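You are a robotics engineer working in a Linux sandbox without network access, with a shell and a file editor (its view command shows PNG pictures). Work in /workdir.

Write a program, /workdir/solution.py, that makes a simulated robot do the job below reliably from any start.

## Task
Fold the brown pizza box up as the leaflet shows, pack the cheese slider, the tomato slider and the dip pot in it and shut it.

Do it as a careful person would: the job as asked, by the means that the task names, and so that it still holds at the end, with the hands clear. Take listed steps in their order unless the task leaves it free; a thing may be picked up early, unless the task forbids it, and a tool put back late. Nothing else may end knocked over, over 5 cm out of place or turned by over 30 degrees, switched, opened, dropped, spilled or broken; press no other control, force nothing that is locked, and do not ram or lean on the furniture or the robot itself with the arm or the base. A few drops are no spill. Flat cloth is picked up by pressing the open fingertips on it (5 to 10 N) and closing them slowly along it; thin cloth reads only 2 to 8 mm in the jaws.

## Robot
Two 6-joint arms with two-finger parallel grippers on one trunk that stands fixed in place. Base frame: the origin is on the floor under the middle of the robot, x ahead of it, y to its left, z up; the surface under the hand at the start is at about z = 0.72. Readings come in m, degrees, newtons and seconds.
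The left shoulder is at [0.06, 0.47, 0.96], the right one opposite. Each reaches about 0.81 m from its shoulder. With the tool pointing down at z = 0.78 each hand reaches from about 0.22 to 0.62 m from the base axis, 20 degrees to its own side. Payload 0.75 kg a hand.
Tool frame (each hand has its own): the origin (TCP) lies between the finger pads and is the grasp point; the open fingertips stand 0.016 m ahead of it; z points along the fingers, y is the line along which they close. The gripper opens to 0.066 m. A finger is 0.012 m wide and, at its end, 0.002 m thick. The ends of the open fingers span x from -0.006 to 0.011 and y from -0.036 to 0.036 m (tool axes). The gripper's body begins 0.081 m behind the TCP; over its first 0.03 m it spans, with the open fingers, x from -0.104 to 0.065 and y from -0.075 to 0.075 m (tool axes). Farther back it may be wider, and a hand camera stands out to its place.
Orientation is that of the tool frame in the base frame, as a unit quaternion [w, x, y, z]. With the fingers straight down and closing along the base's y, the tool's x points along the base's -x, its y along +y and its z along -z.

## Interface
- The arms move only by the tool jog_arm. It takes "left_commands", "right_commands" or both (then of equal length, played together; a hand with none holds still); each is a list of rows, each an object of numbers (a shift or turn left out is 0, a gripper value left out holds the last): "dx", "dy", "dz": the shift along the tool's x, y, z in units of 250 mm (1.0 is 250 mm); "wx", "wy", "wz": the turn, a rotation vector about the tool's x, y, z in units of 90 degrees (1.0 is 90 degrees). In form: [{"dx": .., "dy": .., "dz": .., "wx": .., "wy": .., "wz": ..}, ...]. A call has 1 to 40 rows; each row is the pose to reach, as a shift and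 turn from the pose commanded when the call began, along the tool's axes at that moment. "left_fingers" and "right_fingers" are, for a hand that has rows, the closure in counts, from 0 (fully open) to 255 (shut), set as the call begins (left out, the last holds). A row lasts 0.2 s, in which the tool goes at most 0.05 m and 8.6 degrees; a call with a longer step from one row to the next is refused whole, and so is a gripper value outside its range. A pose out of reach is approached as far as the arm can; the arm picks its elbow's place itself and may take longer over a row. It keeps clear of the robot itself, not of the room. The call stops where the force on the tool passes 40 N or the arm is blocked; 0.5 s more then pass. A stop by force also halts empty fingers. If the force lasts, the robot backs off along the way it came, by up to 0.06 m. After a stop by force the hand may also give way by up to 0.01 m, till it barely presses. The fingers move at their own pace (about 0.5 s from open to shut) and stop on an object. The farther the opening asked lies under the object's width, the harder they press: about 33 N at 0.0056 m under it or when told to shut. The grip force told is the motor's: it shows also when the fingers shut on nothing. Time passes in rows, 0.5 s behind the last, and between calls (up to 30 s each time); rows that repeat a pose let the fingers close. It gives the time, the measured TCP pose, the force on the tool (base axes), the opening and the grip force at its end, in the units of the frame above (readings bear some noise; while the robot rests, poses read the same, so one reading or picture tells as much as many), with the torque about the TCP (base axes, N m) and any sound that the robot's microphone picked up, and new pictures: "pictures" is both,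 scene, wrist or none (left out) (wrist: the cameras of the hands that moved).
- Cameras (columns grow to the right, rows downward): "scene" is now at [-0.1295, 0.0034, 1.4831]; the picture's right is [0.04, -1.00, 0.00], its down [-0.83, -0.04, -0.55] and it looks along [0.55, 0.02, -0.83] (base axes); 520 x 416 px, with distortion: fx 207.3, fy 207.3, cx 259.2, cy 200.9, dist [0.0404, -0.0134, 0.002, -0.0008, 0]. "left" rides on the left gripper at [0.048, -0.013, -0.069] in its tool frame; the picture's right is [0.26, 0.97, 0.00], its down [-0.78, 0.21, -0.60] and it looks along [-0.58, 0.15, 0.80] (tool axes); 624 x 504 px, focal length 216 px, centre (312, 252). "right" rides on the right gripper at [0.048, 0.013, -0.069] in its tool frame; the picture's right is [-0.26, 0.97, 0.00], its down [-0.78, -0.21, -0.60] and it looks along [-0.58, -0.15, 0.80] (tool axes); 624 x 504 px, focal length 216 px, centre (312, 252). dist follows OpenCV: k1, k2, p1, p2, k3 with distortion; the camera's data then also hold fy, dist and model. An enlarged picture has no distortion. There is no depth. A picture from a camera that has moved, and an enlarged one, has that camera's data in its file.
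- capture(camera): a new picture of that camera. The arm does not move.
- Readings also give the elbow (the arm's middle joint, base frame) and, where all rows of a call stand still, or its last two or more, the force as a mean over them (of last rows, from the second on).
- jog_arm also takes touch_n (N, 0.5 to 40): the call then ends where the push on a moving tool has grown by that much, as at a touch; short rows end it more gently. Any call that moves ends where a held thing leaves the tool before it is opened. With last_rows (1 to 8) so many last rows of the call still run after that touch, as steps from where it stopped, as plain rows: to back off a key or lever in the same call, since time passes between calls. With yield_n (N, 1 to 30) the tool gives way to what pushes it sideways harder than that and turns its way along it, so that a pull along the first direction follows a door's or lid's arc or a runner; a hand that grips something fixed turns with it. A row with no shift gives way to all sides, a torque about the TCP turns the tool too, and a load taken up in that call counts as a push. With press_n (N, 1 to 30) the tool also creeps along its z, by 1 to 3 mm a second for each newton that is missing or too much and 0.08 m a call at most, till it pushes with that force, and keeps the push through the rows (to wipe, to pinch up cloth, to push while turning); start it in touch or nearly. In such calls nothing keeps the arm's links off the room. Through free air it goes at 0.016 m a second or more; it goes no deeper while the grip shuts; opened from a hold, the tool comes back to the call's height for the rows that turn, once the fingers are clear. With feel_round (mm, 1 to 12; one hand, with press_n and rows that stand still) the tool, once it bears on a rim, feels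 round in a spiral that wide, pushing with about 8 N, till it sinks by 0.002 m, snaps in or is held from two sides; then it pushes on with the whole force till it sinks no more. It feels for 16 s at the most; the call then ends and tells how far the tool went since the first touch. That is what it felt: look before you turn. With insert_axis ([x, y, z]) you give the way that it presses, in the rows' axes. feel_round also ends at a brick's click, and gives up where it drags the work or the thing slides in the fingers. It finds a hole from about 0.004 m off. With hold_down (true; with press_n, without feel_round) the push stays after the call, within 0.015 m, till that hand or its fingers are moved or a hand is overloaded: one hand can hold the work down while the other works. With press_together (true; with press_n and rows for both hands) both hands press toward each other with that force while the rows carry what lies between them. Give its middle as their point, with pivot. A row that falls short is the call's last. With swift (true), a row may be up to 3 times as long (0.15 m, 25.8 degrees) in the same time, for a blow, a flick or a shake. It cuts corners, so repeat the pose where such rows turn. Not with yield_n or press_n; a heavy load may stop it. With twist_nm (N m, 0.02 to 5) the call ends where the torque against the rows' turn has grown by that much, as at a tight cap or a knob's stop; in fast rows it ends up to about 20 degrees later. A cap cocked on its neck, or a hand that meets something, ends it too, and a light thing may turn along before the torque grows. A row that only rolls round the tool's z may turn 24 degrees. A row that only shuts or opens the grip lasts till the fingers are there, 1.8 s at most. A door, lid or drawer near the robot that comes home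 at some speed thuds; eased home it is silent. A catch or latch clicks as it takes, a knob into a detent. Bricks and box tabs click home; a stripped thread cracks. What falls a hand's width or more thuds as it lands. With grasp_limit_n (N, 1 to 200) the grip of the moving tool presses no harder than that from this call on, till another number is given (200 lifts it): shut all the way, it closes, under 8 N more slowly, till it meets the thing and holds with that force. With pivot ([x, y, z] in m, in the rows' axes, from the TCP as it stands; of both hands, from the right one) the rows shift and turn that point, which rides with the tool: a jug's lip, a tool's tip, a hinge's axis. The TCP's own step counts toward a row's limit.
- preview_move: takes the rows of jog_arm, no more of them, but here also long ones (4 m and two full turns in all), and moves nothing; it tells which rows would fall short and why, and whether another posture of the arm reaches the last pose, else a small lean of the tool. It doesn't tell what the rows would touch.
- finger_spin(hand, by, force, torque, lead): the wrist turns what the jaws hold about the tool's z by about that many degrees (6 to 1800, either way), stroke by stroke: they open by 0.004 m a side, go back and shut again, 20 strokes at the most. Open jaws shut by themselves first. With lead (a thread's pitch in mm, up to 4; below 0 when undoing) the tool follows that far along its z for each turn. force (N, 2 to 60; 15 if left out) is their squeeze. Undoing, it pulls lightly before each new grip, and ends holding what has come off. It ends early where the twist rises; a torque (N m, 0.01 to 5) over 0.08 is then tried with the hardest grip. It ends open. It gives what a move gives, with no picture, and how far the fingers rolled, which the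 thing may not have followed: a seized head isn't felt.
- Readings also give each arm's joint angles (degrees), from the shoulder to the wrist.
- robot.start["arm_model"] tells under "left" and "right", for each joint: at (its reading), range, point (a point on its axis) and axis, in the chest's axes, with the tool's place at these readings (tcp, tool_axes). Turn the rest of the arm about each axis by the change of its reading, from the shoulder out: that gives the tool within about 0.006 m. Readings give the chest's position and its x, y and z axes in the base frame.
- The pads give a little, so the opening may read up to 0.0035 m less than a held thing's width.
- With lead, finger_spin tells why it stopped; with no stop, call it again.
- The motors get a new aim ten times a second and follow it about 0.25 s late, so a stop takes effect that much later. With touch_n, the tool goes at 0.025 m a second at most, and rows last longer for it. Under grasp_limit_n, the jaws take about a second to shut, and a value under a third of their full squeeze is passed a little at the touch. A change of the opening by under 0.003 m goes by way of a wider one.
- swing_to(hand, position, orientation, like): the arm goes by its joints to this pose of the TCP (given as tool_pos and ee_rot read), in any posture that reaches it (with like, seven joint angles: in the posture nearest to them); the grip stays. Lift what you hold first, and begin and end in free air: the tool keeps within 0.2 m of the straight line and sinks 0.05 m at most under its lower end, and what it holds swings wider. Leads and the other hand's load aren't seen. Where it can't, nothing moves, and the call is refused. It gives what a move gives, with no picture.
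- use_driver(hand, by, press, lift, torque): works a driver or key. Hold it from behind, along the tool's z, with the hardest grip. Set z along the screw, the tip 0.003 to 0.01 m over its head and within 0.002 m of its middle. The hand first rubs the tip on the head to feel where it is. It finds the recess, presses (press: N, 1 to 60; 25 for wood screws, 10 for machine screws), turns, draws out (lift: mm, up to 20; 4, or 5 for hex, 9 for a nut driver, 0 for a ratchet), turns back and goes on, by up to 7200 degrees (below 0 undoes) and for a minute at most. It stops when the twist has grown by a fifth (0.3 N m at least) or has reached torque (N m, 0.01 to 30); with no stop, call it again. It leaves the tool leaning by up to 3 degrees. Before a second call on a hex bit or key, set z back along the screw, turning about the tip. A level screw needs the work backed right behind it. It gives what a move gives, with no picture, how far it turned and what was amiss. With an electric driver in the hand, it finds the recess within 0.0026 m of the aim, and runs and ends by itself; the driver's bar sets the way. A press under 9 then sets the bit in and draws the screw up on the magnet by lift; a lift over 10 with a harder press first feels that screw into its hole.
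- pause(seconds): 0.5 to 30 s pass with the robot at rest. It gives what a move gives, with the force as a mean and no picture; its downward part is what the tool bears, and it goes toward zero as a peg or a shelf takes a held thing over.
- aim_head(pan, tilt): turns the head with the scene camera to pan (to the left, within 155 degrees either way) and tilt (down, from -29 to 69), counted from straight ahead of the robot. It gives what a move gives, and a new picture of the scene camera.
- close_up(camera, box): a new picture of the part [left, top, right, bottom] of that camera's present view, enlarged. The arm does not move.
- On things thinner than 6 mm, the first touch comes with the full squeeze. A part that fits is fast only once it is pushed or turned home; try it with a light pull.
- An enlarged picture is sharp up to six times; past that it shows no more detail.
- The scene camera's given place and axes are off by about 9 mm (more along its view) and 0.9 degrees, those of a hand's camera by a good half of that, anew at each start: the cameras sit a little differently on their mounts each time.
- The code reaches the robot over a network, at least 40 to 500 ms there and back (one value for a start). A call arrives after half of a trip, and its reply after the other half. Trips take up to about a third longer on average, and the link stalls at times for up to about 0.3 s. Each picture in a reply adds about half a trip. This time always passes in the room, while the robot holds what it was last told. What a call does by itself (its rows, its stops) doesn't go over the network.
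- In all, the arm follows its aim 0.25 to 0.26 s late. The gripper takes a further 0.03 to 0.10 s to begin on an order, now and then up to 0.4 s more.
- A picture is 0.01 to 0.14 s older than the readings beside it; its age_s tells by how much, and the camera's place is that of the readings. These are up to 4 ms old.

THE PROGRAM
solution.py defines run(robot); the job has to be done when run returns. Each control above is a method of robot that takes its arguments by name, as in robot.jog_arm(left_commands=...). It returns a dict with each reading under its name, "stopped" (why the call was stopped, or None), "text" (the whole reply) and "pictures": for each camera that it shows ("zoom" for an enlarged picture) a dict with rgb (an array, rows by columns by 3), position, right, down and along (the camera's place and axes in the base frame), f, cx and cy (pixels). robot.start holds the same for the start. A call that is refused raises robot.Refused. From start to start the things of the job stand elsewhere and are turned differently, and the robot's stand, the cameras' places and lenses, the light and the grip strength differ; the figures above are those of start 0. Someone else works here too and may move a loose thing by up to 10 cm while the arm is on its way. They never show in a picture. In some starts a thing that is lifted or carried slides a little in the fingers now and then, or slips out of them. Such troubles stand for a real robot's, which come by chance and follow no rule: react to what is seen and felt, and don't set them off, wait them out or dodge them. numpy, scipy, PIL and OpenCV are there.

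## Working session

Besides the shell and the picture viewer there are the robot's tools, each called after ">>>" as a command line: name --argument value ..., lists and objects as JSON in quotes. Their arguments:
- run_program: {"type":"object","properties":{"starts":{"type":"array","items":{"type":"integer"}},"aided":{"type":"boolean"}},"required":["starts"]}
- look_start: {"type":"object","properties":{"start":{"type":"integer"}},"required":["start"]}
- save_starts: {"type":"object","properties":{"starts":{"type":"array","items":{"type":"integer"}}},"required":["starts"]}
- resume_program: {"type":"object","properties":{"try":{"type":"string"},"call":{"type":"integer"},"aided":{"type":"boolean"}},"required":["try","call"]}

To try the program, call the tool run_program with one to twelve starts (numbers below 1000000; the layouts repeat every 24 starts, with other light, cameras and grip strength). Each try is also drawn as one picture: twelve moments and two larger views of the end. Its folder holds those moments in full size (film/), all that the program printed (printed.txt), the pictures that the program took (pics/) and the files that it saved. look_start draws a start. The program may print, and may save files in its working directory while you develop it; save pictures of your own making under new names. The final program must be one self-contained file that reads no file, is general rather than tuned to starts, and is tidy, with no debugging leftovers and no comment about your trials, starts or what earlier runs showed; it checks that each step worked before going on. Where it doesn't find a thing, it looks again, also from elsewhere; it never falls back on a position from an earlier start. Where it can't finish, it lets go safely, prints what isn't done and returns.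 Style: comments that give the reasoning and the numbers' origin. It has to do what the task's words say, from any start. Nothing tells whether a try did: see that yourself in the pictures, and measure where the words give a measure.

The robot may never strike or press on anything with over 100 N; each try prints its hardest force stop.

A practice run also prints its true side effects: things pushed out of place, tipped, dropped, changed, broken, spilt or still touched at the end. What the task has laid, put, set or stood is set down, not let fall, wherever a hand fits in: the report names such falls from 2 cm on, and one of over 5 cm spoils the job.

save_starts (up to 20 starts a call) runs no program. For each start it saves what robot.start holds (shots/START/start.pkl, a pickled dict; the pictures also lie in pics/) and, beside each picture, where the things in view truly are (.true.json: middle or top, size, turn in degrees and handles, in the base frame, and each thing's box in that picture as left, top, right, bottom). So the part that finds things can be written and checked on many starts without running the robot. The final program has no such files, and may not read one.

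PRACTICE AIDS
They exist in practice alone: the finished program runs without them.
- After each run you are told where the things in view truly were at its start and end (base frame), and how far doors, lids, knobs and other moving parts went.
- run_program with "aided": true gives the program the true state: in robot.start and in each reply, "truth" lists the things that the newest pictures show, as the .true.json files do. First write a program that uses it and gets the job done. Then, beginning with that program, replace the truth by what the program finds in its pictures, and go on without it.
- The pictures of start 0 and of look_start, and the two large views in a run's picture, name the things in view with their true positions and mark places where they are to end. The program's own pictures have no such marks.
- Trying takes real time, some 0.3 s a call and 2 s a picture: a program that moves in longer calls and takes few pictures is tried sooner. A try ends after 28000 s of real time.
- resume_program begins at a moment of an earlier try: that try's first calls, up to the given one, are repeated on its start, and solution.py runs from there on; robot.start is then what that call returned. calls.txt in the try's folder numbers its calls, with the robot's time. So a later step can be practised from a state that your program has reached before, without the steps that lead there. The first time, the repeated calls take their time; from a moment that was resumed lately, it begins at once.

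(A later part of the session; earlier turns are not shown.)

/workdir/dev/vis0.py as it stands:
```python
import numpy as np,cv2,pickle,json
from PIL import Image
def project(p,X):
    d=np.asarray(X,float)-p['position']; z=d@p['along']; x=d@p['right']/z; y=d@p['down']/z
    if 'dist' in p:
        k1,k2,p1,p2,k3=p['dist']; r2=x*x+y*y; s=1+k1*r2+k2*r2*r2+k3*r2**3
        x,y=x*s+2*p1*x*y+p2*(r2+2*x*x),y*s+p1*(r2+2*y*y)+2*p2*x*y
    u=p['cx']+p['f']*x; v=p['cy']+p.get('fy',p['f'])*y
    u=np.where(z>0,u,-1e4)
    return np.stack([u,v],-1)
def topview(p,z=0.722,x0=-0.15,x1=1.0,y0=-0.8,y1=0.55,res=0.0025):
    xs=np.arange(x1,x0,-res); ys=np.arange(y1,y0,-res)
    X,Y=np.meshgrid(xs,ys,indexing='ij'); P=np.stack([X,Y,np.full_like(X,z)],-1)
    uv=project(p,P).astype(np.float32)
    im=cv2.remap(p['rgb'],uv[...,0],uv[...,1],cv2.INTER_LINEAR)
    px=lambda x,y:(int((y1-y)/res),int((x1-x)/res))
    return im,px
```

View /workdir/v/m.png

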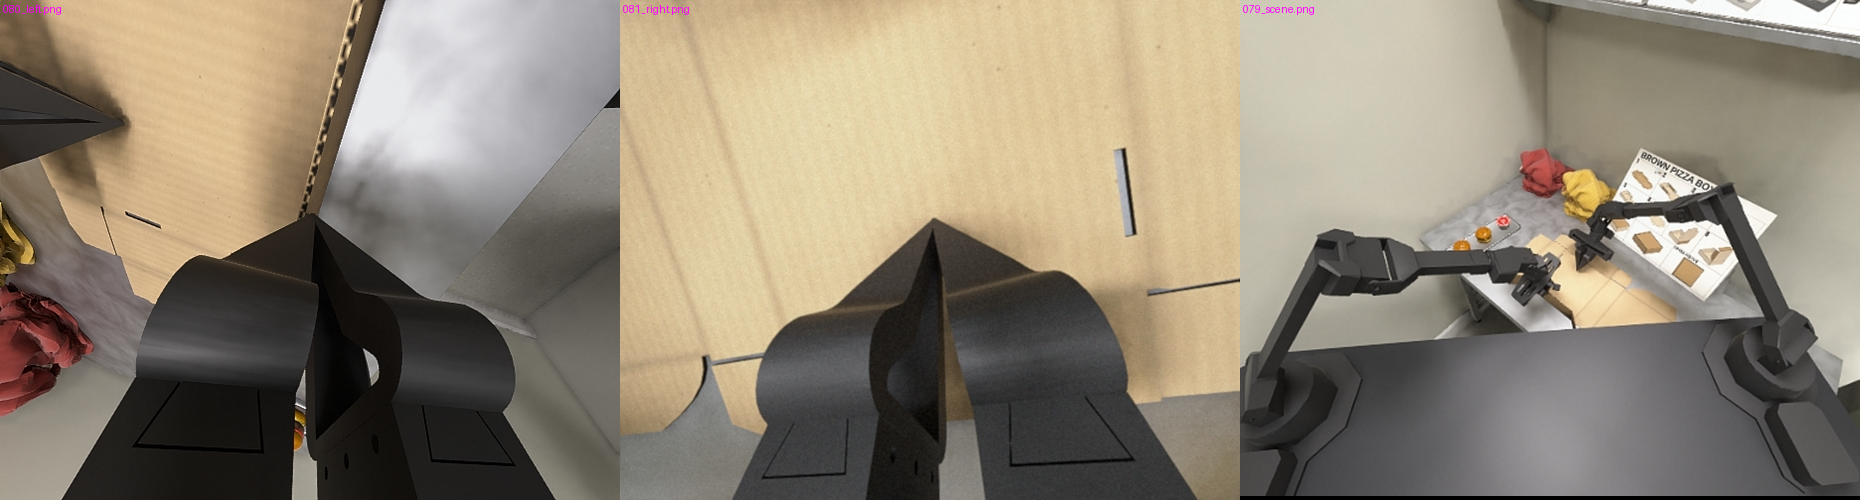

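```bash
cd /workdir; ls; ls dev; ls runs; wc -l dev/*.py; cat dev/core2.py
```

```text
dev
pics
runs
shots
solution.py
start0
v
build.py
cal1.py
cal2.py
cal3.py
core1.py
core2.py
e1.py
e2.py
e3.py
e4.py
e5.py
e6.py
e7.py
e8.py
fing.py
fit0.py
fr.py
geo1.py
geo2.py
geo3.py
kin.py
lay.py
layouts.pkl
lib0.py
mont.py
rec.py
stiff.py
vis0.py
003_start8
004_start8
005_start8
006_start8
007_start16
008_start15
008_start5
009_start5
010_start5
011_start5
012_start29
012_start5
012_start53
012_start77
013_start30
013_start5
014_start5
015_start5
016_start5
017_start5
018_start5
019_start5
020_start5
    9 dev/build.py
   19 dev/cal1.py
   38 dev/cal2.py
   32 dev/cal3.py
  225 dev/core1.py
  246 dev/core2.py
   13 dev/e1.py
   31 dev/e2.py
   21 dev/e3.py
   20 dev/e4.py
   17 dev/e5.py
   33 dev/e6.py
   21 dev/e7.py
   22 dev/e8.py
   58 dev/fing.py
   40 dev/fit0.py
   14 dev/fr.py
   18 dev/geo1.py
   21 dev/geo2.py
   22 dev/geo3.py
   40 dev/kin.py
   21 dev/lay.py
   55 dev/lib0.py
   13 dev/mont.py
    6 dev/rec.py
   16 dev/stiff.py
   17 dev/vis0.py
 1088 total
import numpy as np, cv2, pickle, json
from scipy.spatial.transform import Rotation as Rot
from scipy.optimize import least_squares
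from scipy.ndimage import map_coordinates
np.set_printoptions(precision=1, suppress=True, linewidth=200)
HANDS=('left','right'); TABLE=0.72
def unit(v): v=np.asarray(v,float); return v/np.linalg.norm(v)
def rot(axis,a):
    c,s=np.cos(a),np.sin(a)
    if axis=='x': return np.array([[1,0,0],[0,c,-s],[0,s,c]])
    if axis=='y': return np.array([[c,0,s],[0,1,0],[-s,0,c]])
    return np.array([[c,-s,0],[s,c,0],[0,0,1]])
def expm(v): return cv2.Rodrigues(np.asarray(v,float))[0]
def logm(R): return Rot.from_matrix(R).as_rotvec()
def frame(z,y):
    z=unit(z); y=np.asarray(y,float); y=unit(y-z*(y@z)); return np.column_stack([np.cross(y,z),y,z])
DOWN=frame([0,0,-1],[0,1,0]); UP=np.array([0,0,1.])
SH={'left':np.array([0.06,0.47,0.96]),'right':np.array([0.06,-0.47,0.96])}
SG={'left':np.array([-1,1,1,-1,1,-1.]),'right':np.ones(6)}
L1=np.array([0.05955,0,0.3]); L2=0.3; L3=0.1997
TOOL=np.array([[0,0,1],[0,1,0],[-1,0,0.]])
LIM=np.radians([[-175,175],[-104,70],[2,178],[-175,175],[-105,126],[-175,175]])
def chain(h,q):
    A=[];P=[]; p=SH[h].copy(); R=np.eye(3)
    A.append(R[:,2]);P.append(p);R=R@rot('z',q[0])
    A.append(R[:,1]);P.append(p);R=R@rot('y',q[1]); p=p+R@L1
    A.append(R[:,1]);P.append(p);R=R@rot('y',q[2]-np.pi/2); p=p+R[:,0]*L2
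    A.append(R[:,0]);P.append(p);R=R@rot('x',q[3])
    A.append(R[:,1]);P.append(p);R=R@rot('y',q[4])
    A.append(R[:,0]);P.append(p);R=R@rot('x',q[5]); p=p+R[:,0]*L3
    return np.array(A),np.array(P),p,R@TOOL
def fk(h,q): return chain(h,q)[2:]
def ik(h,p,R,near=None):
    Rw=R@TOOL.T; w=np.asarray(p)-Rw[:,0]*L3-SH[h]
    q0=np.arctan2(w[1],w[0]); r=np.hypot(w[0],w[1]); d=np.hypot(r,w[2]); l1=np.linalg.norm(L1); off=np.arctan2(L1[0],L1[2])
    c=(l1*l1+d*d-L2*L2)/(2*l1*d)
    if abs(c)>1: return None
    q1=np.pi/2-np.arctan2(w[2],r)-np.arccos(c)-off
    e=np.array([l1*np.sin(q1+off),l1*np.cos(q1+off)])
    q2=np.arctan2(r-e[0],w[2]-e[1])-q1
    M=(rot('z',q0)@rot('y',q1+q2-np.pi/2)).T@Rw
    out=[]
    for s in(1,-1):
        q4=s*np.arccos(np.clip(M[0,0],-1,1)); q3=np.arctan2(s*M[1,0],-s*M[2,0]); q5=np.arctan2(s*M[0,1],s*M[0,2])
        out.append(np.array([q0,q1,q2,q3,q4,q5]))
    if near is None: return out[0]
    return min(out,key=lambda q:abs(q-near).sum())
def margin(q): return -99 if q is None else np.degrees(np.min(np.minimum(q-LIM[:,0],LIM[:,1]-q)))
TIP=np.array([0.0033,0,0.0155])
def mount0(h):
    s=1 if h=='right' else -1
    R=Rot.from_matrix(np.array([[-0.256*s,-0.7757,-0.5768],[0.9667,-0.2054*s,-0.153*s],[0,-0.597,0.8022]])).as_matrix()
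    return R,np.array([0.048,0.013*s,-0.0695])
HALF=[(204.8,0),(204.8,35),None,(207.5,38),(207.5,68),None,(204.8,72),(204.8,94),(146.5,94),None,(147,99),(147,140),(129,150.2),(88.2,150.2),(88.2,151.7),(-88.2,151.7),(-88.2,150.2),(-129,150.2),(-147,140),(-147,99),None,
(-152,96),(-158,108),(-172,121),(-204,135.6),(-292,135.6),(-312,92.3),(-319.8,92.3),(-319.8,88),(-367,78),(-367,0)]
def outline(step=4):
    P=[];N=[]
    for a,b in zip(HALF[:-1],HALF[1:]):
        if a is None or b is None: continue
        a=np.array(a,float);b=np.array(b,float);L=np.linalg.norm(b-a)
        if L<8: continue
        d=(b-a)/L;n=np.array([d[1],-d[0]])
        for t in np.arange(3,L-2,step):
            for s in(1,-1): P.append((a+d*t)*[1,s]);N.append(n*[1,s])
    return np.array(P)/1000,np.array(N)
def chroma(rgb):
    a=cv2.GaussianBlur(rgb.astype(np.float32),(0,0),0.7)
    return (a[...,0]-a[...,2])/(a.sum(-1)+30)
def proj(K,R,t,X):
    d=(X-t)@R; return d[...,:2]/d[...,2:]*K[0]+K[1:]
def boxT(b): return rot('z',b[2]),np.array([b[0],b[1],TABLE])
def edges(view,R,t,r):
    K,C,V=view['K'],view['C'],view['V']; P,N=outline(); H,W=C.shape
    z=np.where(((t[:2]-P)*N).sum(1)>0,0.0005,0.003)
    X=np.c_[P,z]; u=proj(K,R,t,X); T=proj(K,R,t,X+np.c_[N[:,1],-N[:,0],0*z]*0.001)-u; o=proj(K,R,t,X+np.c_[N,0*z]*0.001)-u
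    n=np.c_[T[:,1],-T[:,0]]; n/=np.linalg.norm(n,axis=1)[:,None]; n*=np.sign((n*o).sum(1))[:,None]
    s=np.arange(-r-3,r+3.01,0.5); S=u[:,None]+n[:,None]*s[None,:,None]
    ok=(u[:,0]>4)&(u[:,0]<W-4)&(u[:,1]>4)&(u[:,1]<H-4)&(((X-t)@R)[:,2]>0.02)
    c=map_coordinates(C,[S[...,1]-0.5,S[...,0]-0.5],order=1); v=map_coordinates(V,[S[...,1]-0.5,S[...,0]-0.5],order=1)
    g=c[:,4:-8]-c[:,8:-4]; vm=np.minimum(v[:,:-12],v[:,12:]); g=g*(vm>55)
    k=g.argmax(1); i=np.arange(len(k)); ok&=(g[i,k]>0.05)&(k>0)&(k<g.shape[1]-1)
    kk=np.clip(k,1,g.shape[1]-2); a,b,cc=g[i,kk-1],g[i,kk],g[i,kk+1]; sub=np.clip(0.5*(a-cc)/(a-2*b+cc-1e-9),-1,1)
    m=u+n*(s[6:-6][kk]+sub*0.5)[:,None]
    return X[ok],m[ok],n[ok]
def finger_pts(gap):
    X=[];T=[]
    for s in(1,-1):
        g=gap/2; A0=np.array([0.0082,s*(g+0.0015),TIP[2]]); C0=np.array([-0.0016,s*g,TIP[2]])
        a=np.array([0.2,s*0.45,-1]); c=np.array([-0.35,s*0.1,-1])
        for p0,p1 in((A0+a*0.003,A0+a*0.022),(C0+[0.0078,0,0],C0+[0.0015,0,0]),(C0+c*0.003,C0+c*0.03)):
            for t in np.linspace(0,1,8): X.append(p0+(p1-p0)*t);T.append(unit(p1-p0))
    return np.array(X),np.array(T)
def finger_edges(gray,K,R,t,gap,r):
    X,T=finger_pts(gap); u=proj(K,R,t,X); d=proj(K,R,t,X+T*1e-4)-u; n=np.c_[d[:,1],-d[:,0]]; n/=np.linalg.norm(n,axis=1)[:,None]
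    inside=proj(K,R,t,np.c_[X[:,0]*0+0.002,np.sign(X[:,1])*(gap/2+0.006),X[:,2]*0-0.004]); n*=np.sign(((u-inside)*n).sum(1))[:,None]
    s=np.arange(-r-1,r+1.01,0.25); S=u[:,None]+n[:,None]*s[None,:,None]
    c=map_coordinates(gray,[S[...,1]-0.5,S[...,0]-0.5],order=1); g=c[:,8:]-c[:,:-8]
    k=g.argmax(1); w=np.clip(g-0.6*g.max(1)[:,None],0,None)*(abs(np.arange(g.shape[1])-k[:,None])<8)
    off=(w*s[4:-4]).sum(1)/(w.sum(1)+1e-9); ok=g.max(1)>25
    return X[ok],(u+n*off[:,None])[ok],n[ok]
def mount(h,c):
    R,t=mount0(h); return expm(c[6:9])@R,t+c[9:12]
def campose(h,c,q):
    p,R=fk(h,q+c[:6]); Rm,tm=mount(h,c); return R@Rm,p+R@tm
PRI=np.r_[np.radians([1,1,1,3,2,3]),np.radians([0.6]*3),[0.005]*3]
def bundle(views,cal,box,reach,boxsig=(0.02,0.02,0.03)):
    x=np.r_[cal['left'],cal['right'],box]; part={'left':slice(0,12),'right':slice(12,24)}; b0=np.array(box)
    def inbox(v,x):
        R,t=campose(v['h'],x[part[v['h']]],v['q']); B,c=boxT(x[24:]); return B.T@R,B.T@(t-c)
    mean={h:(np.mean([v['G'] for v in views if v['h']==h],0),[v['K'] for v in views if v['h']==h][0]) for h in HANDS if any(v['h']==h for v in views)}
    for r in reach:
        M=[edges(v,*inbox(v,x),r) for v in views]
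        Fm={h:finger_edges(G,K,*mount(h,x[part[h]]),0.0659,r) for h,(G,K) in mean.items()}
        def res(x):
            o=[((proj(v['K'],*inbox(v,x),X)-m)*n).sum(1) for v,(X,m,n) in zip(views,M)]
            o+=[3*((proj(mean[h][1],*mount(h,x[part[h]]),X)-m)*n).sum(1) for h,(X,m,n) in Fm.items()]
            return np.concatenate(o)
        x=least_squares(lambda x:np.r_[res(x),x[:12]/PRI*2,x[12:24]/PRI*2,(x[24:]-b0)/boxsig],x,loss='cauchy',f_scale=max(0.7,r/5),x_scale=np.r_[PRI,PRI,0.01,0.01,0.01],max_nfev=15).x
    return {h:x[part[h]] for h in HANDS},x[24:],np.median(abs(res(x))),[len(m[0]) for m in M]
def load(h,q):
    A,P,p,R=chain(h,q)
    ms=[(0.8,P[1]+(P[2]-P[1])*0.7),(0.8,P[2]+(P[4]-P[2])*0.55),(0.4,P[4]+(p-P[4])*0.25),(0.6,p+R@[-0.015,0,-0.10])]
    return sum(A[1]@np.cross(x-P[1],[0,0,-9.81*m]) for m,x in ms)
KP=np.array([65,270,230,45,60,15.])
def friction(h,q):
    t=load(h,q)
    return np.radians([0.28,0.085*t,0.38,0.15,0.14,0.27]),np.radians([0,-0.15*(t-6),0.08*(t-7),0.3,-0.1*(t-7),-0.2])
class Bot:
    def __init__(s,robot):
        s.robot=robot; s.r=robot.start; s.cal={h:np.zeros(12) for h in HANDS}; s.n=0
        s.cmd={h:s.read(h) for h in HANDS}; s.qd={h:s.q(h) for h in HANDS}; s.log=open('log.txt','w')
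        s.sgn={h:np.zeros(6) for h in HANDS}; s.bias={h:np.zeros(6) for h in HANDS}; s.rec=[]; s.qc=dict(s.qd); s.F={h:np.zeros(3) for h in HANDS}
    def restore(s,S):
        S=dict(S)
        if 'qd' not in S: S['qd']=dict(S['qc']); S.pop('goal')
        s.__dict__.update(S)
    def say(s,*a): print(*a,file=s.log,flush=True)
    def read(s,h):
        q=s.r[h+'_ee_rot']; return np.array(s.r[h+'_tool_pos']),Rot.from_quat([q[1],q[2],q[3],q[0]]).as_matrix()
    def q(s,h):
        q=np.radians(np.delete(np.array(s.r[h+'_joint angles'],float),2))*SG[h]
        for _ in range(2):
            A,P,p,R=chain(h,q); J=np.r_[np.cross(A,p-P).T/0.0001,A.T/0.0012,np.eye(6)/0.0005]
            pr,Rr=s.read(h); q=q+np.linalg.lstsq(J,np.r_[(pr-p)/0.0001,logm(Rr@R.T)/0.0012,np.zeros(6)],rcond=None)[0]
        return q
    def tip(s,h,q):
        p,R=fk(h,q+s.cal[h][:6]); return p+R@TIP,R
    def pose(s,h): return s.tip(h,s.q(h))
    def goal(s,h): return s.tip(h,s.qd[h])
    def view(s,h):
        p=s.r['pictures'][h]
        return dict(h=h,q=s.q(h),K=np.array([p['f'],p['cx'],p['cy']]),C=chroma(p['rgb']),V=p['rgb'].max(-1).astype(np.float32),G=p['rgb'].mean(-1))
    def sync(s,h): pass
    def learn(s,h,gain=1.0): s.bias[h]=s.bias[h]+gain*(s.qd[h]-s.q(h))
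    def line(s,h,ways,speed=0.04,turn=6.5,hold=0):
        p,R=s.goal(h); out=[]
        for (p1,R1) in ways:
            p1=np.asarray(p1,float); R1=R if R1 is None else R1; rv=logm(R.T@R1)
            n=max(1,int(np.ceil(max(np.linalg.norm(p1-p)/speed,np.degrees(np.linalg.norm(rv))/turn))))
            for k in range(1,n+1): out.append((p+(p1-p)*k/n,R@expm(rv*k/n)))
            p,R=p1,R1
        return out+[out[-1]]*hold
    def arc(s,h,p,R,speed=0.03,turn=6.5,hold=0,flip=False):
        q0=s.qd[h]+s.cal[h][:6]; q1=ik(h,np.asarray(p)-R@TIP,R,q0 if flip else None)
        if q1 is None: raise RuntimeError(f'unreachable {h} {np.asarray(p)*1000}')
        P=[fk(h,q0+(q1-q0)*t) for t in np.linspace(0,1,21)]
        n=int(np.ceil(20*max(max(np.linalg.norm(a[0]-b[0])/speed,np.degrees(np.linalg.norm(logm(a[1].T@b[1])))/turn) for a,b in zip(P,P[1:]))+1e-6))
        out=[fk(h,q0+(q1-q0)*k/n) for k in range(1,n+1)]; out=[(p+R@TIP,R) for p,R in out]
        return out+[out[-1]]*hold
    def fly(s,h,p,R,speed=0.03,hold=0,fingers=None,**kw):
        if fingers is not None: kw[h+'_fingers']=fingers
        return s.play(**{h:s.arc(h,p,R,speed,hold=hold)},**kw)
    def play(s,left=None,right=None,force=None,**kw):
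        seqs={h:q for h,q in(('left',left),('right',right)) if q}
        n=max(len(q) for q in seqs.values())
        seqs={h:q+[q[-1]]*(n-len(q)) for h,q in seqs.items()}
        pics=kw.pop('pictures','none')
        for i in range(0,n,40):
            a=dict(kw); last={}
            for h,seq in seqs.items():
                p0,R0=s.cmd[h]; rows=[]; q=s.qd[h]; sg=s.sgn[h]
                F0=s.F[h]; F1=np.asarray((force or {}).get(h,F0),float)
                for k,(p,R,*f) in enumerate(seq[i:i+40]):
                    F=np.asarray(f[0],float) if f else F0+(F1-F0)*min(1,(k+1)/min(3,len(seq)))
                    qn=ik(h,p-R@TIP,R,q+s.cal[h][:6])
                    if qn is None: raise RuntimeError(f'unreachable {h} {p*1000}')
                    qn=qn-s.cal[h][:6]; sg=np.clip(sg+(qn-q)/np.radians(0.08),-1,1); q=qn
                    band,sag=friction(h,q); A,P,_,_=chain(h,q); qc=q+band*sg+sag+s.bias[h]+np.cross(A,p-P)@F/KP; pc,Rc=fk(h,qc)
                    rows.append(dict(zip(('dx','dy','dz','wx','wy','wz'),map(float,np.r_[R0.T@(pc-p0)/0.25,logm(R0.T@Rc)/(np.pi/2)]))))
                a[h+'_commands']=rows; last[h]=(q,(pc,Rc),sg,qc,F)
            a['pictures']=pics if i+40>=n else 'none'
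            s.r=s.robot.jog_arm(**a); s.n+=1
            for h in seqs: s.qd[h],s.cmd[h],s.sgn[h],s.qc[h],s.F[h]=last[h]
            for h in seqs: s.rec.append((s.n,h,s.qd[h],s.qc[h],s.q(h),s.sgn[h],np.array(s.r[h+'_wrist_force']),np.array(s.r[h+'_moment'])))
            pickle.dump(s.rec,open('rec.pkl','wb'))
            for l in s.r['text'].split('\n'):
                if not l.startswith(('t:','left_','right_','chest','head pan','left joints allow','right joints allow','stops so far','picture','scene','left:','right:','truth')): s.say('   |',s.n,l[:250])
            if s.r['stopped']:
                s.say('STOP',s.n,s.r['stopped'])
                for h in seqs: s.cmd[h]=s.read(h); s.qd[h]=s.q(h)
                break
        return s.r
    def go(s,h,p,R=None,speed=0.03,hold=0,fingers=None,**kw):
        if fingers is not None: kw[h+'_fingers']=fingers
        if 'F' in kw: kw['force']={h:kw.pop('F')}
        return s.play(**{h:s.line(h,[(p,R)],speed,hold=hold)},**kw)
    def cap(s,cam):
        r=s.robot.capture(camera=cam); s.n+=1; return r
    def show(s,h,tag='',off=(0,0,0)):
        p,R=s.pose(h); pc,Rc=s.goal(h); B,c=boxT(s.box); p=p+R@off; pc=pc+Rc@off
        s.say(s.n,tag,h[0],'tip',B.T@(p-c)*1000,'err',B.T@(p-pc)*1000,'F',B.T@s.r[h+'_wrist_force'],'gap',round(s.r[h+'_finger_gap']*1000,1))
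    def truth(s,r=None):
        T={t['name'].replace('brown pizza box','').strip() or 'box':t for t in (r or s.r).get('truth',[])}
        ab=lambda k:''.join(w[0] for w in k.split()).upper() if ' ' in k else k
        o=' '.join(f"{ab(k)}={t['now']:.0f}" for k,t in sorted(T.items()) if 'now' in t and abs(t['now'])>0.4)
        s.say('    T',s.n,T['box']['centre'],T['box']['yaw']-90,T['box']['tilt'],o) if 'box' in T else s.say('    T',o)
        return T
    def save(s,name):
        d={k:v for k,v in s.__dict__.items() if k not in('robot','r','log','rec')}
        pickle.dump(d,open(f'state_{name}.pkl','wb')); s.say('STATE',name,'call',s.n)
def cal_views(b,h,count,rng):
    B,c=boxT(b.box); out=[]
    while len(out)<count:
        p=c+B@[rng.uniform(-0.08,0.16),rng.uniform(-0.03,0.25),rng.uniform(0.11,0.18)]
        if p[0]<0.3: continue
        o=unit((p-SH[h])*[1,1,0])
        z=unit(-UP+o*rng.uniform(-0.2,1.1)+np.cross(UP,o)*rng.uniform(-0.7,0.7))
        R=frame(z,np.cross(UP,o))@rot('z',rng.uniform(-2.0,2.0))
        q=ik(h,p-R@TIP,R)
        if margin(q)<8 or q[4]<0.45 or q[2]<0.4: continue
        cam=p+R@[0.045,0,-0.085]; look=R@unit([-0.2,0,0.95])
        if look[2]>-0.6: continue
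        hit=B.T@(cam+look*(TABLE-cam[2])/look[2]-c)
        if abs(hit[1])>0.06 or not -0.03<hit[0]<0.12: continue
        out.append((q[5],p,R))
    return [o[1:] for o in sorted(out,key=lambda o:o[0])]
PARK={'left':[0.35,0.33,0.98],'right':[0.27,-0.42,1.0]}
def calibrate(b):
    views=[]; rng=np.random.default_rng(0)
    for h,o in(('left','right'),('right','left')):
        b.fly(o,PARK[o],DOWN)
        for p,R in cal_views(b,h,7,rng):
            b.fly(h,p,R,hold=3,pictures='wrist'); views.append(b.view(h))
            b.sync(h); b.cal,b.box,e,n=bundle(views,b.cal,b.box,(30,20,12,6,3) if sum(v['h']==h for v in views)<4 else (8,3)); b.sync(h)
    b.say('cal',e,n,b.box*[1000,1000,57.3])
    for h in HANDS: b.say(h,b.cal[h]*np.r_[[57.3]*9,[1000]*3])
```

View /workdir/start0/pics/000_scene.png

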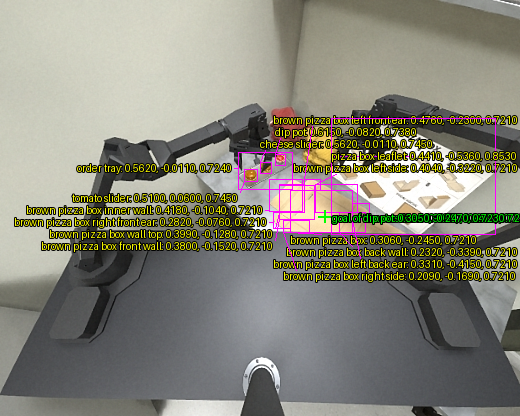

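```bash
cd /workdir; ls v | head -80; ls runs/019_start5 runs/019_start5/film; cat dev/e7.py dev/e8.py dev/build.py dev/lay.py; cat shots/5/*.true.json 2>/dev/null | head -5; ls shots/5 shots/5/pics
```

```text
m.png
scenes0.png
scenes1.png
z0.png
z1.png
z2.png
z3.png
z4.png
z5.png
z6.png
z7.png
runs/019_start5:
calls.txt
film
film.png
log.txt
pics
printed.txt
rec.pkl
solution.py
state_up.pkl

runs/019_start5/film:
00_91s.png
01_104s.png
02_119s.png
03_127s.png
04_134s.png
05_142s.png
06_167s.png
07_175s.png
08_182s.png
09_186s.png
10_221s.png
11_222s.png
def run(robot):
    b=Bot(robot); b.restore(STATE)
    B,c=boxT(b.box); W=lambda *p:c+B@np.array(p,float)/1000
    Rl=B@frame([0,-0.26,-0.97],[0,1,0])
    A=lambda a,r=44:W(0,96.5+r*np.cos(np.radians(a))+3*np.sin(np.radians(a)),1.5+r*np.sin(np.radians(a))-3*np.cos(np.radians(a)))
    b.go('left',W(0,165,15),speed=0.01); b.go('left',W(0,165,20),Rl,fingers=255)
    b.go('right',W(0,-30,30),F=[0,0,0],speed=0.01)
    Rr=B@frame([0,0.5,-0.87],[1,0,0])
    b.fly('right',W(0,-50,25),Rr,hold=1); b.learn('right')
    b.go('right',W(0,-50,5.5),hold=1,speed=0.005); b.show('right')
    b.go('right',W(0,-50,5.5),hold=3,F=B@[0,5,-20]); b.show('right')
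    b.go('left',W(0,158,3),speed=0.005); b.go('left',W(0,152,4),speed=0.005); b.go('left',W(0,145,12),speed=0.003,pictures='scene'); b.truth()
    b.play(left=b.line('left',[(A(a,48),None) for a in np.linspace(25,90,8)],0.005,hold=1),pictures='scene'); b.show('left'); b.truth()
    cur=90
    b.save('up')
    for top,back,wait in((115,55,0),(115,55,20),(135,65,0),(155,75,0),(175,85,0)):
        N=lambda a:B@np.array([0,-np.sin(np.radians(a)),np.cos(np.radians(a))])*np.clip((a-cur)/4,0,7)
        b.play(left=[(A(a),Rl,N(a)) for a in list(np.linspace(cur,top,12))+[top]*2],pictures='scene'); b.show('left',f'top {top}'); b.truth()
        if wait: b.r=robot.pause(seconds=wait); b.n+=1
        b.play(left=b.line('left',[(A(a),None) for a in np.linspace(top,back,8)],0.006,hold=1),force={'left':[0,0,0]},pictures='scene'); b.show('left',f'back {back}'); b.truth(); cur=back
    b.r=robot.pause(seconds=30); b.n+=1; b.truth(b.cap('scene')); b.cap('left'); b.cap('right')
def run(robot):
    b=Bot(robot); b.restore(STATE)
    B,c=boxT(b.box); W=lambda *p:c+B@np.array(p,float)/1000
    def setup(g,u,yaw=0):
        g=np.radians(g); Rl=B@rot('z',np.radians(yaw))@frame([0,-np.sin(g),-np.cos(g)],[0,1,0]); off=np.array([0,45/2000,0])
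        F=lambda v,z:W(u,v,z)-Rl@off
        return Rl,off,F
    Rl,off,F=setup(8,0)
    b.go('left',F(160,20),F=[0,0,0],speed=0.005)
    for g,yaw in((45,0),(58,0)):
        Rl,off,F=setup(g,70,yaw)
        b.play(left=b.arc('left',F(162,30),Rl,flip=True)); b.say(np.degrees(b.q('left')))
        b.go('left',F(160,10),hold=1,speed=0.01); b.learn('left'); b.show('left',f'wedge {g}',off)
        b.go('left',F(156,1),hold=1,speed=0.004); b.show('left','down',off)
        b.go('left',F(151,1),hold=1,speed=0.003); b.show('left','edge',off)
        for N,P in((6,2),(12,6)):
            b.go('left',F(150,0.5),hold=3,F=B@[0,-N,-P],pictures='scene'); b.show('left',f'push {N} {P}',off); b.truth()
        b.cap('left')
        b.go('left',F(150,0.5),hold=3,F=B@[0,-12,1],pictures='scene'); b.show('left',f'push 12 -1',off); b.truth()
        b.go('left',F(149,8),hold=1,speed=0.002,pictures='scene'); b.show('left',f'lift',off); b.truth()
        b.go('left',F(143,3),hold=1,speed=0.002,pictures='scene'); b.show('left',f'under',off); b.truth()
        b.go('left',F(162,20),F=[0,0,0],speed=0.005,pictures='scene'); b.truth()
import sys,pickle,base64
# build.py out-files... [--state path]
a=sys.argv[1:]; st=None
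if '--state' in a: i=a.index('--state'); st=a[i+1]; a=a[:i]+a[i+2:]
s=''.join(open(f).read()+'\n' for f in a)
if st: s+="\nimport base64\nSTATE=pickle.loads(base64.b64decode('%s'))\n"%base64.b64encode(open(st,'rb').read()).decode()
else: s+="\nSTATE=None\n"
open('/workdir/solution.py','w').write(s)
if st: print('resume call',pickle.load(open(st,'rb'))['n'])
import sys; sys.path.insert(0,'/workdir/dev')
from vis0 import *
import glob
L={}
tiles=[]
for s in range(24):
    T={}
    for f in glob.glob(f'shots/{s}/pics/*.true.json'):
        d=json.load(open(f)); d=d if isinstance(d,list) else d.get('things',d)
        for t in d: T.setdefault(t['name'],t)
    st=pickle.load(open(f'shots/{s}/start.pkl','rb')); p=st['pictures']['scene']
    im,px=topview(p,x0=0.1,x1=0.85,y0=-0.65,y1=0.4,res=0.0033)
    im=im.copy()
    for x in np.arange(0.2,0.85,0.1): cv2.line(im,px(x,-0.65),px(x,0.4),(0,120,255),1)
    for y in np.arange(-0.6,0.4,0.1): cv2.line(im,px(0.1,y),px(0.85,y),(255,0,0) if abs(y)<0.01 else (0,120,255),1)
    cv2.putText(im,str(s),(5,20),0,0.7,(255,255,0),2); tiles.append(im)
    b=T['brown pizza box']; c=T['cheese slider']; lf=T.get('pizza box leaflet')
    L[s]=dict(box=(*b['centre'][:2],b['yaw']-90),cheese=c['centre'][:2],tom=T['tomato slider']['centre'][:2],pot=T['dip pot']['centre'][:2],leaf=None if lf is None else (*lf['centre'][:2],lf['yaw']))
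    print(s,L[s])
pickle.dump(L,open('dev/layouts.pkl','wb'))
M=np.vstack([np.hstack(tiles[i:i+6]) for i in range(0,24,6)]); Image.fromarray(M).save('v/m.png'); print(M.shape)
shots/5:
pics
start.pkl

shots/5/pics:
000_left.json
000_left.png
000_left.true.json
000_right.json
000_right.png
000_right.true.json
000_scene.json
000_scene.png
000_scene.true.json
```

View /workdir/runs/019_start5/film.png

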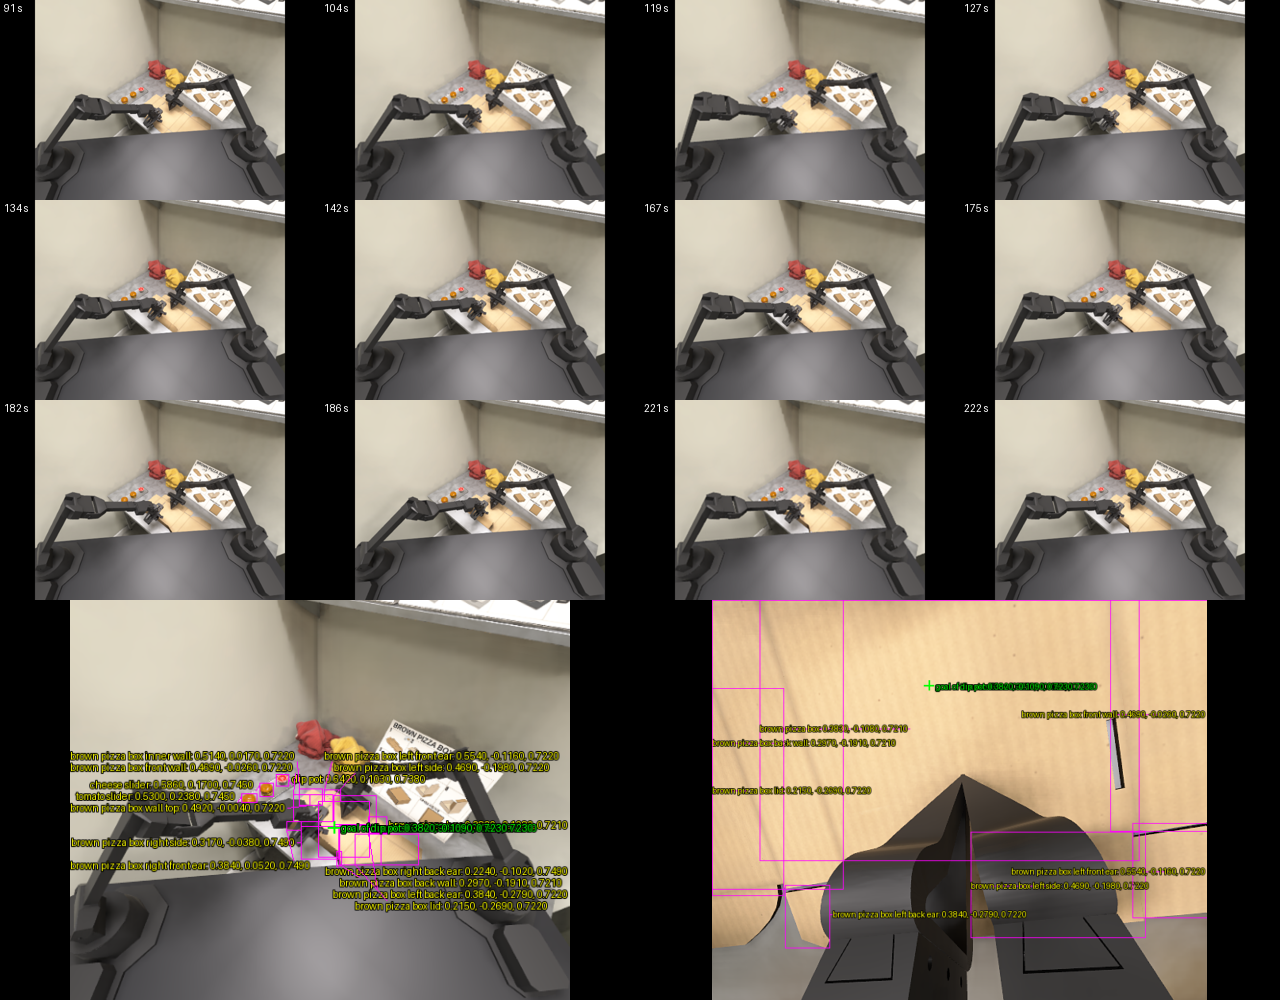

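```bash
cd /workdir; cat shots/5/pics/000_scene.true.json | head -c 6000; echo; cat runs/019_start5/printed.txt | head -40; ls pics | head; ls runs/003_start8/pics runs/004_start8/pics | head -40
```

```text
{"time_s": 0.0, "things": [{"name": "brown pizza box", "centre": [0.385, -0.107, 0.721], "size": [0.193, 0.183, 0.003], "yaw": 133.0, "tilt": 0, "foot_top_z": [0.72, 0.723], "box": [240, 209, 310, 269]}, {"name": "cheese slider", "centre": [0.586, 0.17, 0.745], "size": [0.055, 0.055, 0.042], "yaw": 40.0, "tilt": 0, "foot_top_z": [0.724, 0.766], "box": [197, 190, 211, 204]}, {"name": "brown pizza box inside", "top": [0.383, -0.108, 0.723], "size": [0.166, 0.146], "yaw": 133.0}, {"name": "tomato slider", "centre": [0.53, 0.238, 0.745], "size": [0.055, 0.055, 0.042], "yaw": 80.0, "tilt": 0, "foot_top_z": [0.724, 0.766], "box": [178, 201, 194, 216]}, {"name": "dip pot", "centre": [0.642, 0.103, 0.738], "size": [0.052, 0.052, 0.028], "yaw": 40.0, "tilt": 0, "foot_top_z": [0.724, 0.752], "box": [214, 181, 227, 193]}, {"name": "brown pizza box left side", "centre": [0.47, -0.197, 0.721], "moves": "turns", "axis": [-0.73, -0.69, 0.0], "pivot": [0.451, -0.177, 0.721], "now": 0.0, "shut_open": [90.0, 0.0], "box": [275, 202, 318, 233]}, {"name": "brown pizza box back wall", "centre": [0.298, -0.189, 0.721], "moves": "turns", "axis": [-0.69, 0.73, 0.0], "pivot": [0.318, -0.17, 0.721], "now": -0.0, "shut_open": [90.0, 0.0], "box": [278, 233, 323, 275]}, {"name": "brown pizza box left back ear", "centre": [0.384, -0.278, 0.721], "handles": [[0.36, -0.285, 0.721]], "moves": "turns", "axis": [-0.69, 0.73, 0.0], "pivot": [0.406, -0.258, 0.721], "now": 0.0, "shut_open": [90.0, 0.0], "box": [310, 225, 329, 243]}, {"name": "brown pizza box front wall", "centre": [0.472, -0.025, 0.721],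 "moves": "turns", "axis": [0.69, -0.73, 0.0], "pivot": [0.451, -0.044, 0.721], "now": -0.0, "shut_open": [90.0, 0.0], "box": [230, 202, 273, 238]}, {"name": "brown pizza box right side", "centre": [0.3, -0.017, 0.721], "moves": "turns", "axis": [0.73, 0.69, 0.0], "pivot": [0.319, -0.037, 0.721], "now": 0.0, "shut_open": [90.0, 0.0], "box": [230, 238, 277, 277]}, {"name": "brown pizza box left front ear", "centre": [0.555, -0.117, 0.721], "handles": [[0.564, -0.093, 0.721]], "moves": "turns", "axis": [0.69, -0.73, 0.0], "pivot": [0.534, -0.137, 0.721], "now": -0.0, "shut_open": [90.0, 0.0], "box": [263, 196, 282, 209]}, {"name": "brown pizza box right back ear", "centre": [0.214, -0.097, 0.721], "handles": [[0.2, -0.116, 0.721]], "moves": "turns", "axis": [-0.69, 0.73, 0.0], "pivot": [0.235, -0.077, 0.721], "now": 0.0, "shut_open": [90.0, 0.0], "box": [271, 269, 284, 276]}, {"name": "brown pizza box wall top", "centre": [0.494, -0.004, 0.721], "moves": "turns", "axis": [0.69, -0.73, 0.0], "pivot": [0.491, -0.007, 0.721], "now": -0.0, "shut_open": [90.0, 0.0], "box": [230, 202, 262, 229]}, {"name": "brown pizza box lid", "centre": [0.215, -0.267, 0.721], "moves": "turns", "axis": [-0.69, 0.73, 0.0], "pivot": [0.278, -0.207, 0.721], "now": 0.0, "shut_open": [90.0, 0.0], "box": [295, 243, 361, 275]}, {"name": "brown pizza box inner wall", "centre": [0.516, 0.017, 0.721], "handles": [[0.53, 0.03, 0.721]], "moves": "turns", "axis": [0.69, -0.73, 0.0], "pivot": [0.496, -0.002, 0.721], "now": -0.0, "shut_open": [90.0, 0.0], "box": [221, 196, 262, 229]}, {"name": "brown pizza box right front ear", "centre": [0.385, 0.064, 0.721], "handles": [[0.405, 0.076, 0.721]], "moves": "turns", "axis": [0.69, -0.73, 0.0], "pivot": [0.363, 0.044, 0.721], "now": -0.0, "shut_open": [90.0, 0.0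], "box": [222, 230, 240, 247]}]}
runs/003_start8/pics:
000_left.json
000_left.png
000_right.json
000_right.png
000_scene.json
000_scene.png
001_scene.json
001_scene.png
002_left.json
002_left.png
002_right.json
002_right.png
002_scene.json
002_scene.png
003_zoom.json
003_zoom.png
004_zoom.json
004_zoom.png
005_zoom.json
005_zoom.png
006_zoom.json
006_zoom.png
007_zoom.json
007_zoom.png

runs/004_start8/pics:
000_left.json
000_left.png
000_right.json
000_right.png
000_scene.json
000_scene.png
002_right.json
002_right.png
002_scene.json
002_scene.png
003_scene.json
003_scene.png
004_right.json
```

```bash
cd /workdir; cat dev/mont.py; python3 dev/mont.py v/m.png 3 500 runs/003_start8/pics/00[3-7]_zoom.png; ls runs/004_start8/pics runs/005_start8/pics runs/006_start8/pics | grep png
```

```text
import sys,numpy as np
from PIL import Image,ImageDraw
def mont(files,out,cols=3,w=None):
    ims=[Image.open(f).convert('RGB') for f in files]
    W=w or max(i.width for i in ims); ims=[i.resize((W,int(i.height*W/i.width)),Image.LANCZOS) for i in ims]; H=max(i.height for i in ims)
    rows=(len(ims)+cols-1)//cols
    M=Image.new('RGB',(W*cols,H*rows))
    for k,(i,f) in enumerate(zip(ims,files)):
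        ImageDraw.Draw(i).text((3,3),f.split('/')[-1],fill=(255,0,255))
        M.paste(i,(k%cols*W,k//cols*H))
    M.save(out)
if __name__=='__main__':
    mont(sys.argv[4:],sys.argv[1],int(sys.argv[2]),int(sys.argv[3]) or None)
000_left.png
000_right.png
000_scene.png
002_right.png
002_scene.png
003_scene.png
004_right.png
004_scene.png
005_zoom.png
007_right.png
008_right.png
010_right.png
000_left.png
000_right.png
000_scene.png
002_right.png
003_right.png
005_zoom.png
006_zoom.png
007_zoom.png
008_zoom.png
009_zoom.png
010_zoom.png
000_left.png
000_right.png
000_scene.png
002_right.png
003_zoom.png
004_zoom.png
005_zoom.png
007_zoom.png
008_zoom.png
009_right.png
010_zoom.png
011_zoom.png
012_zoom.png
```

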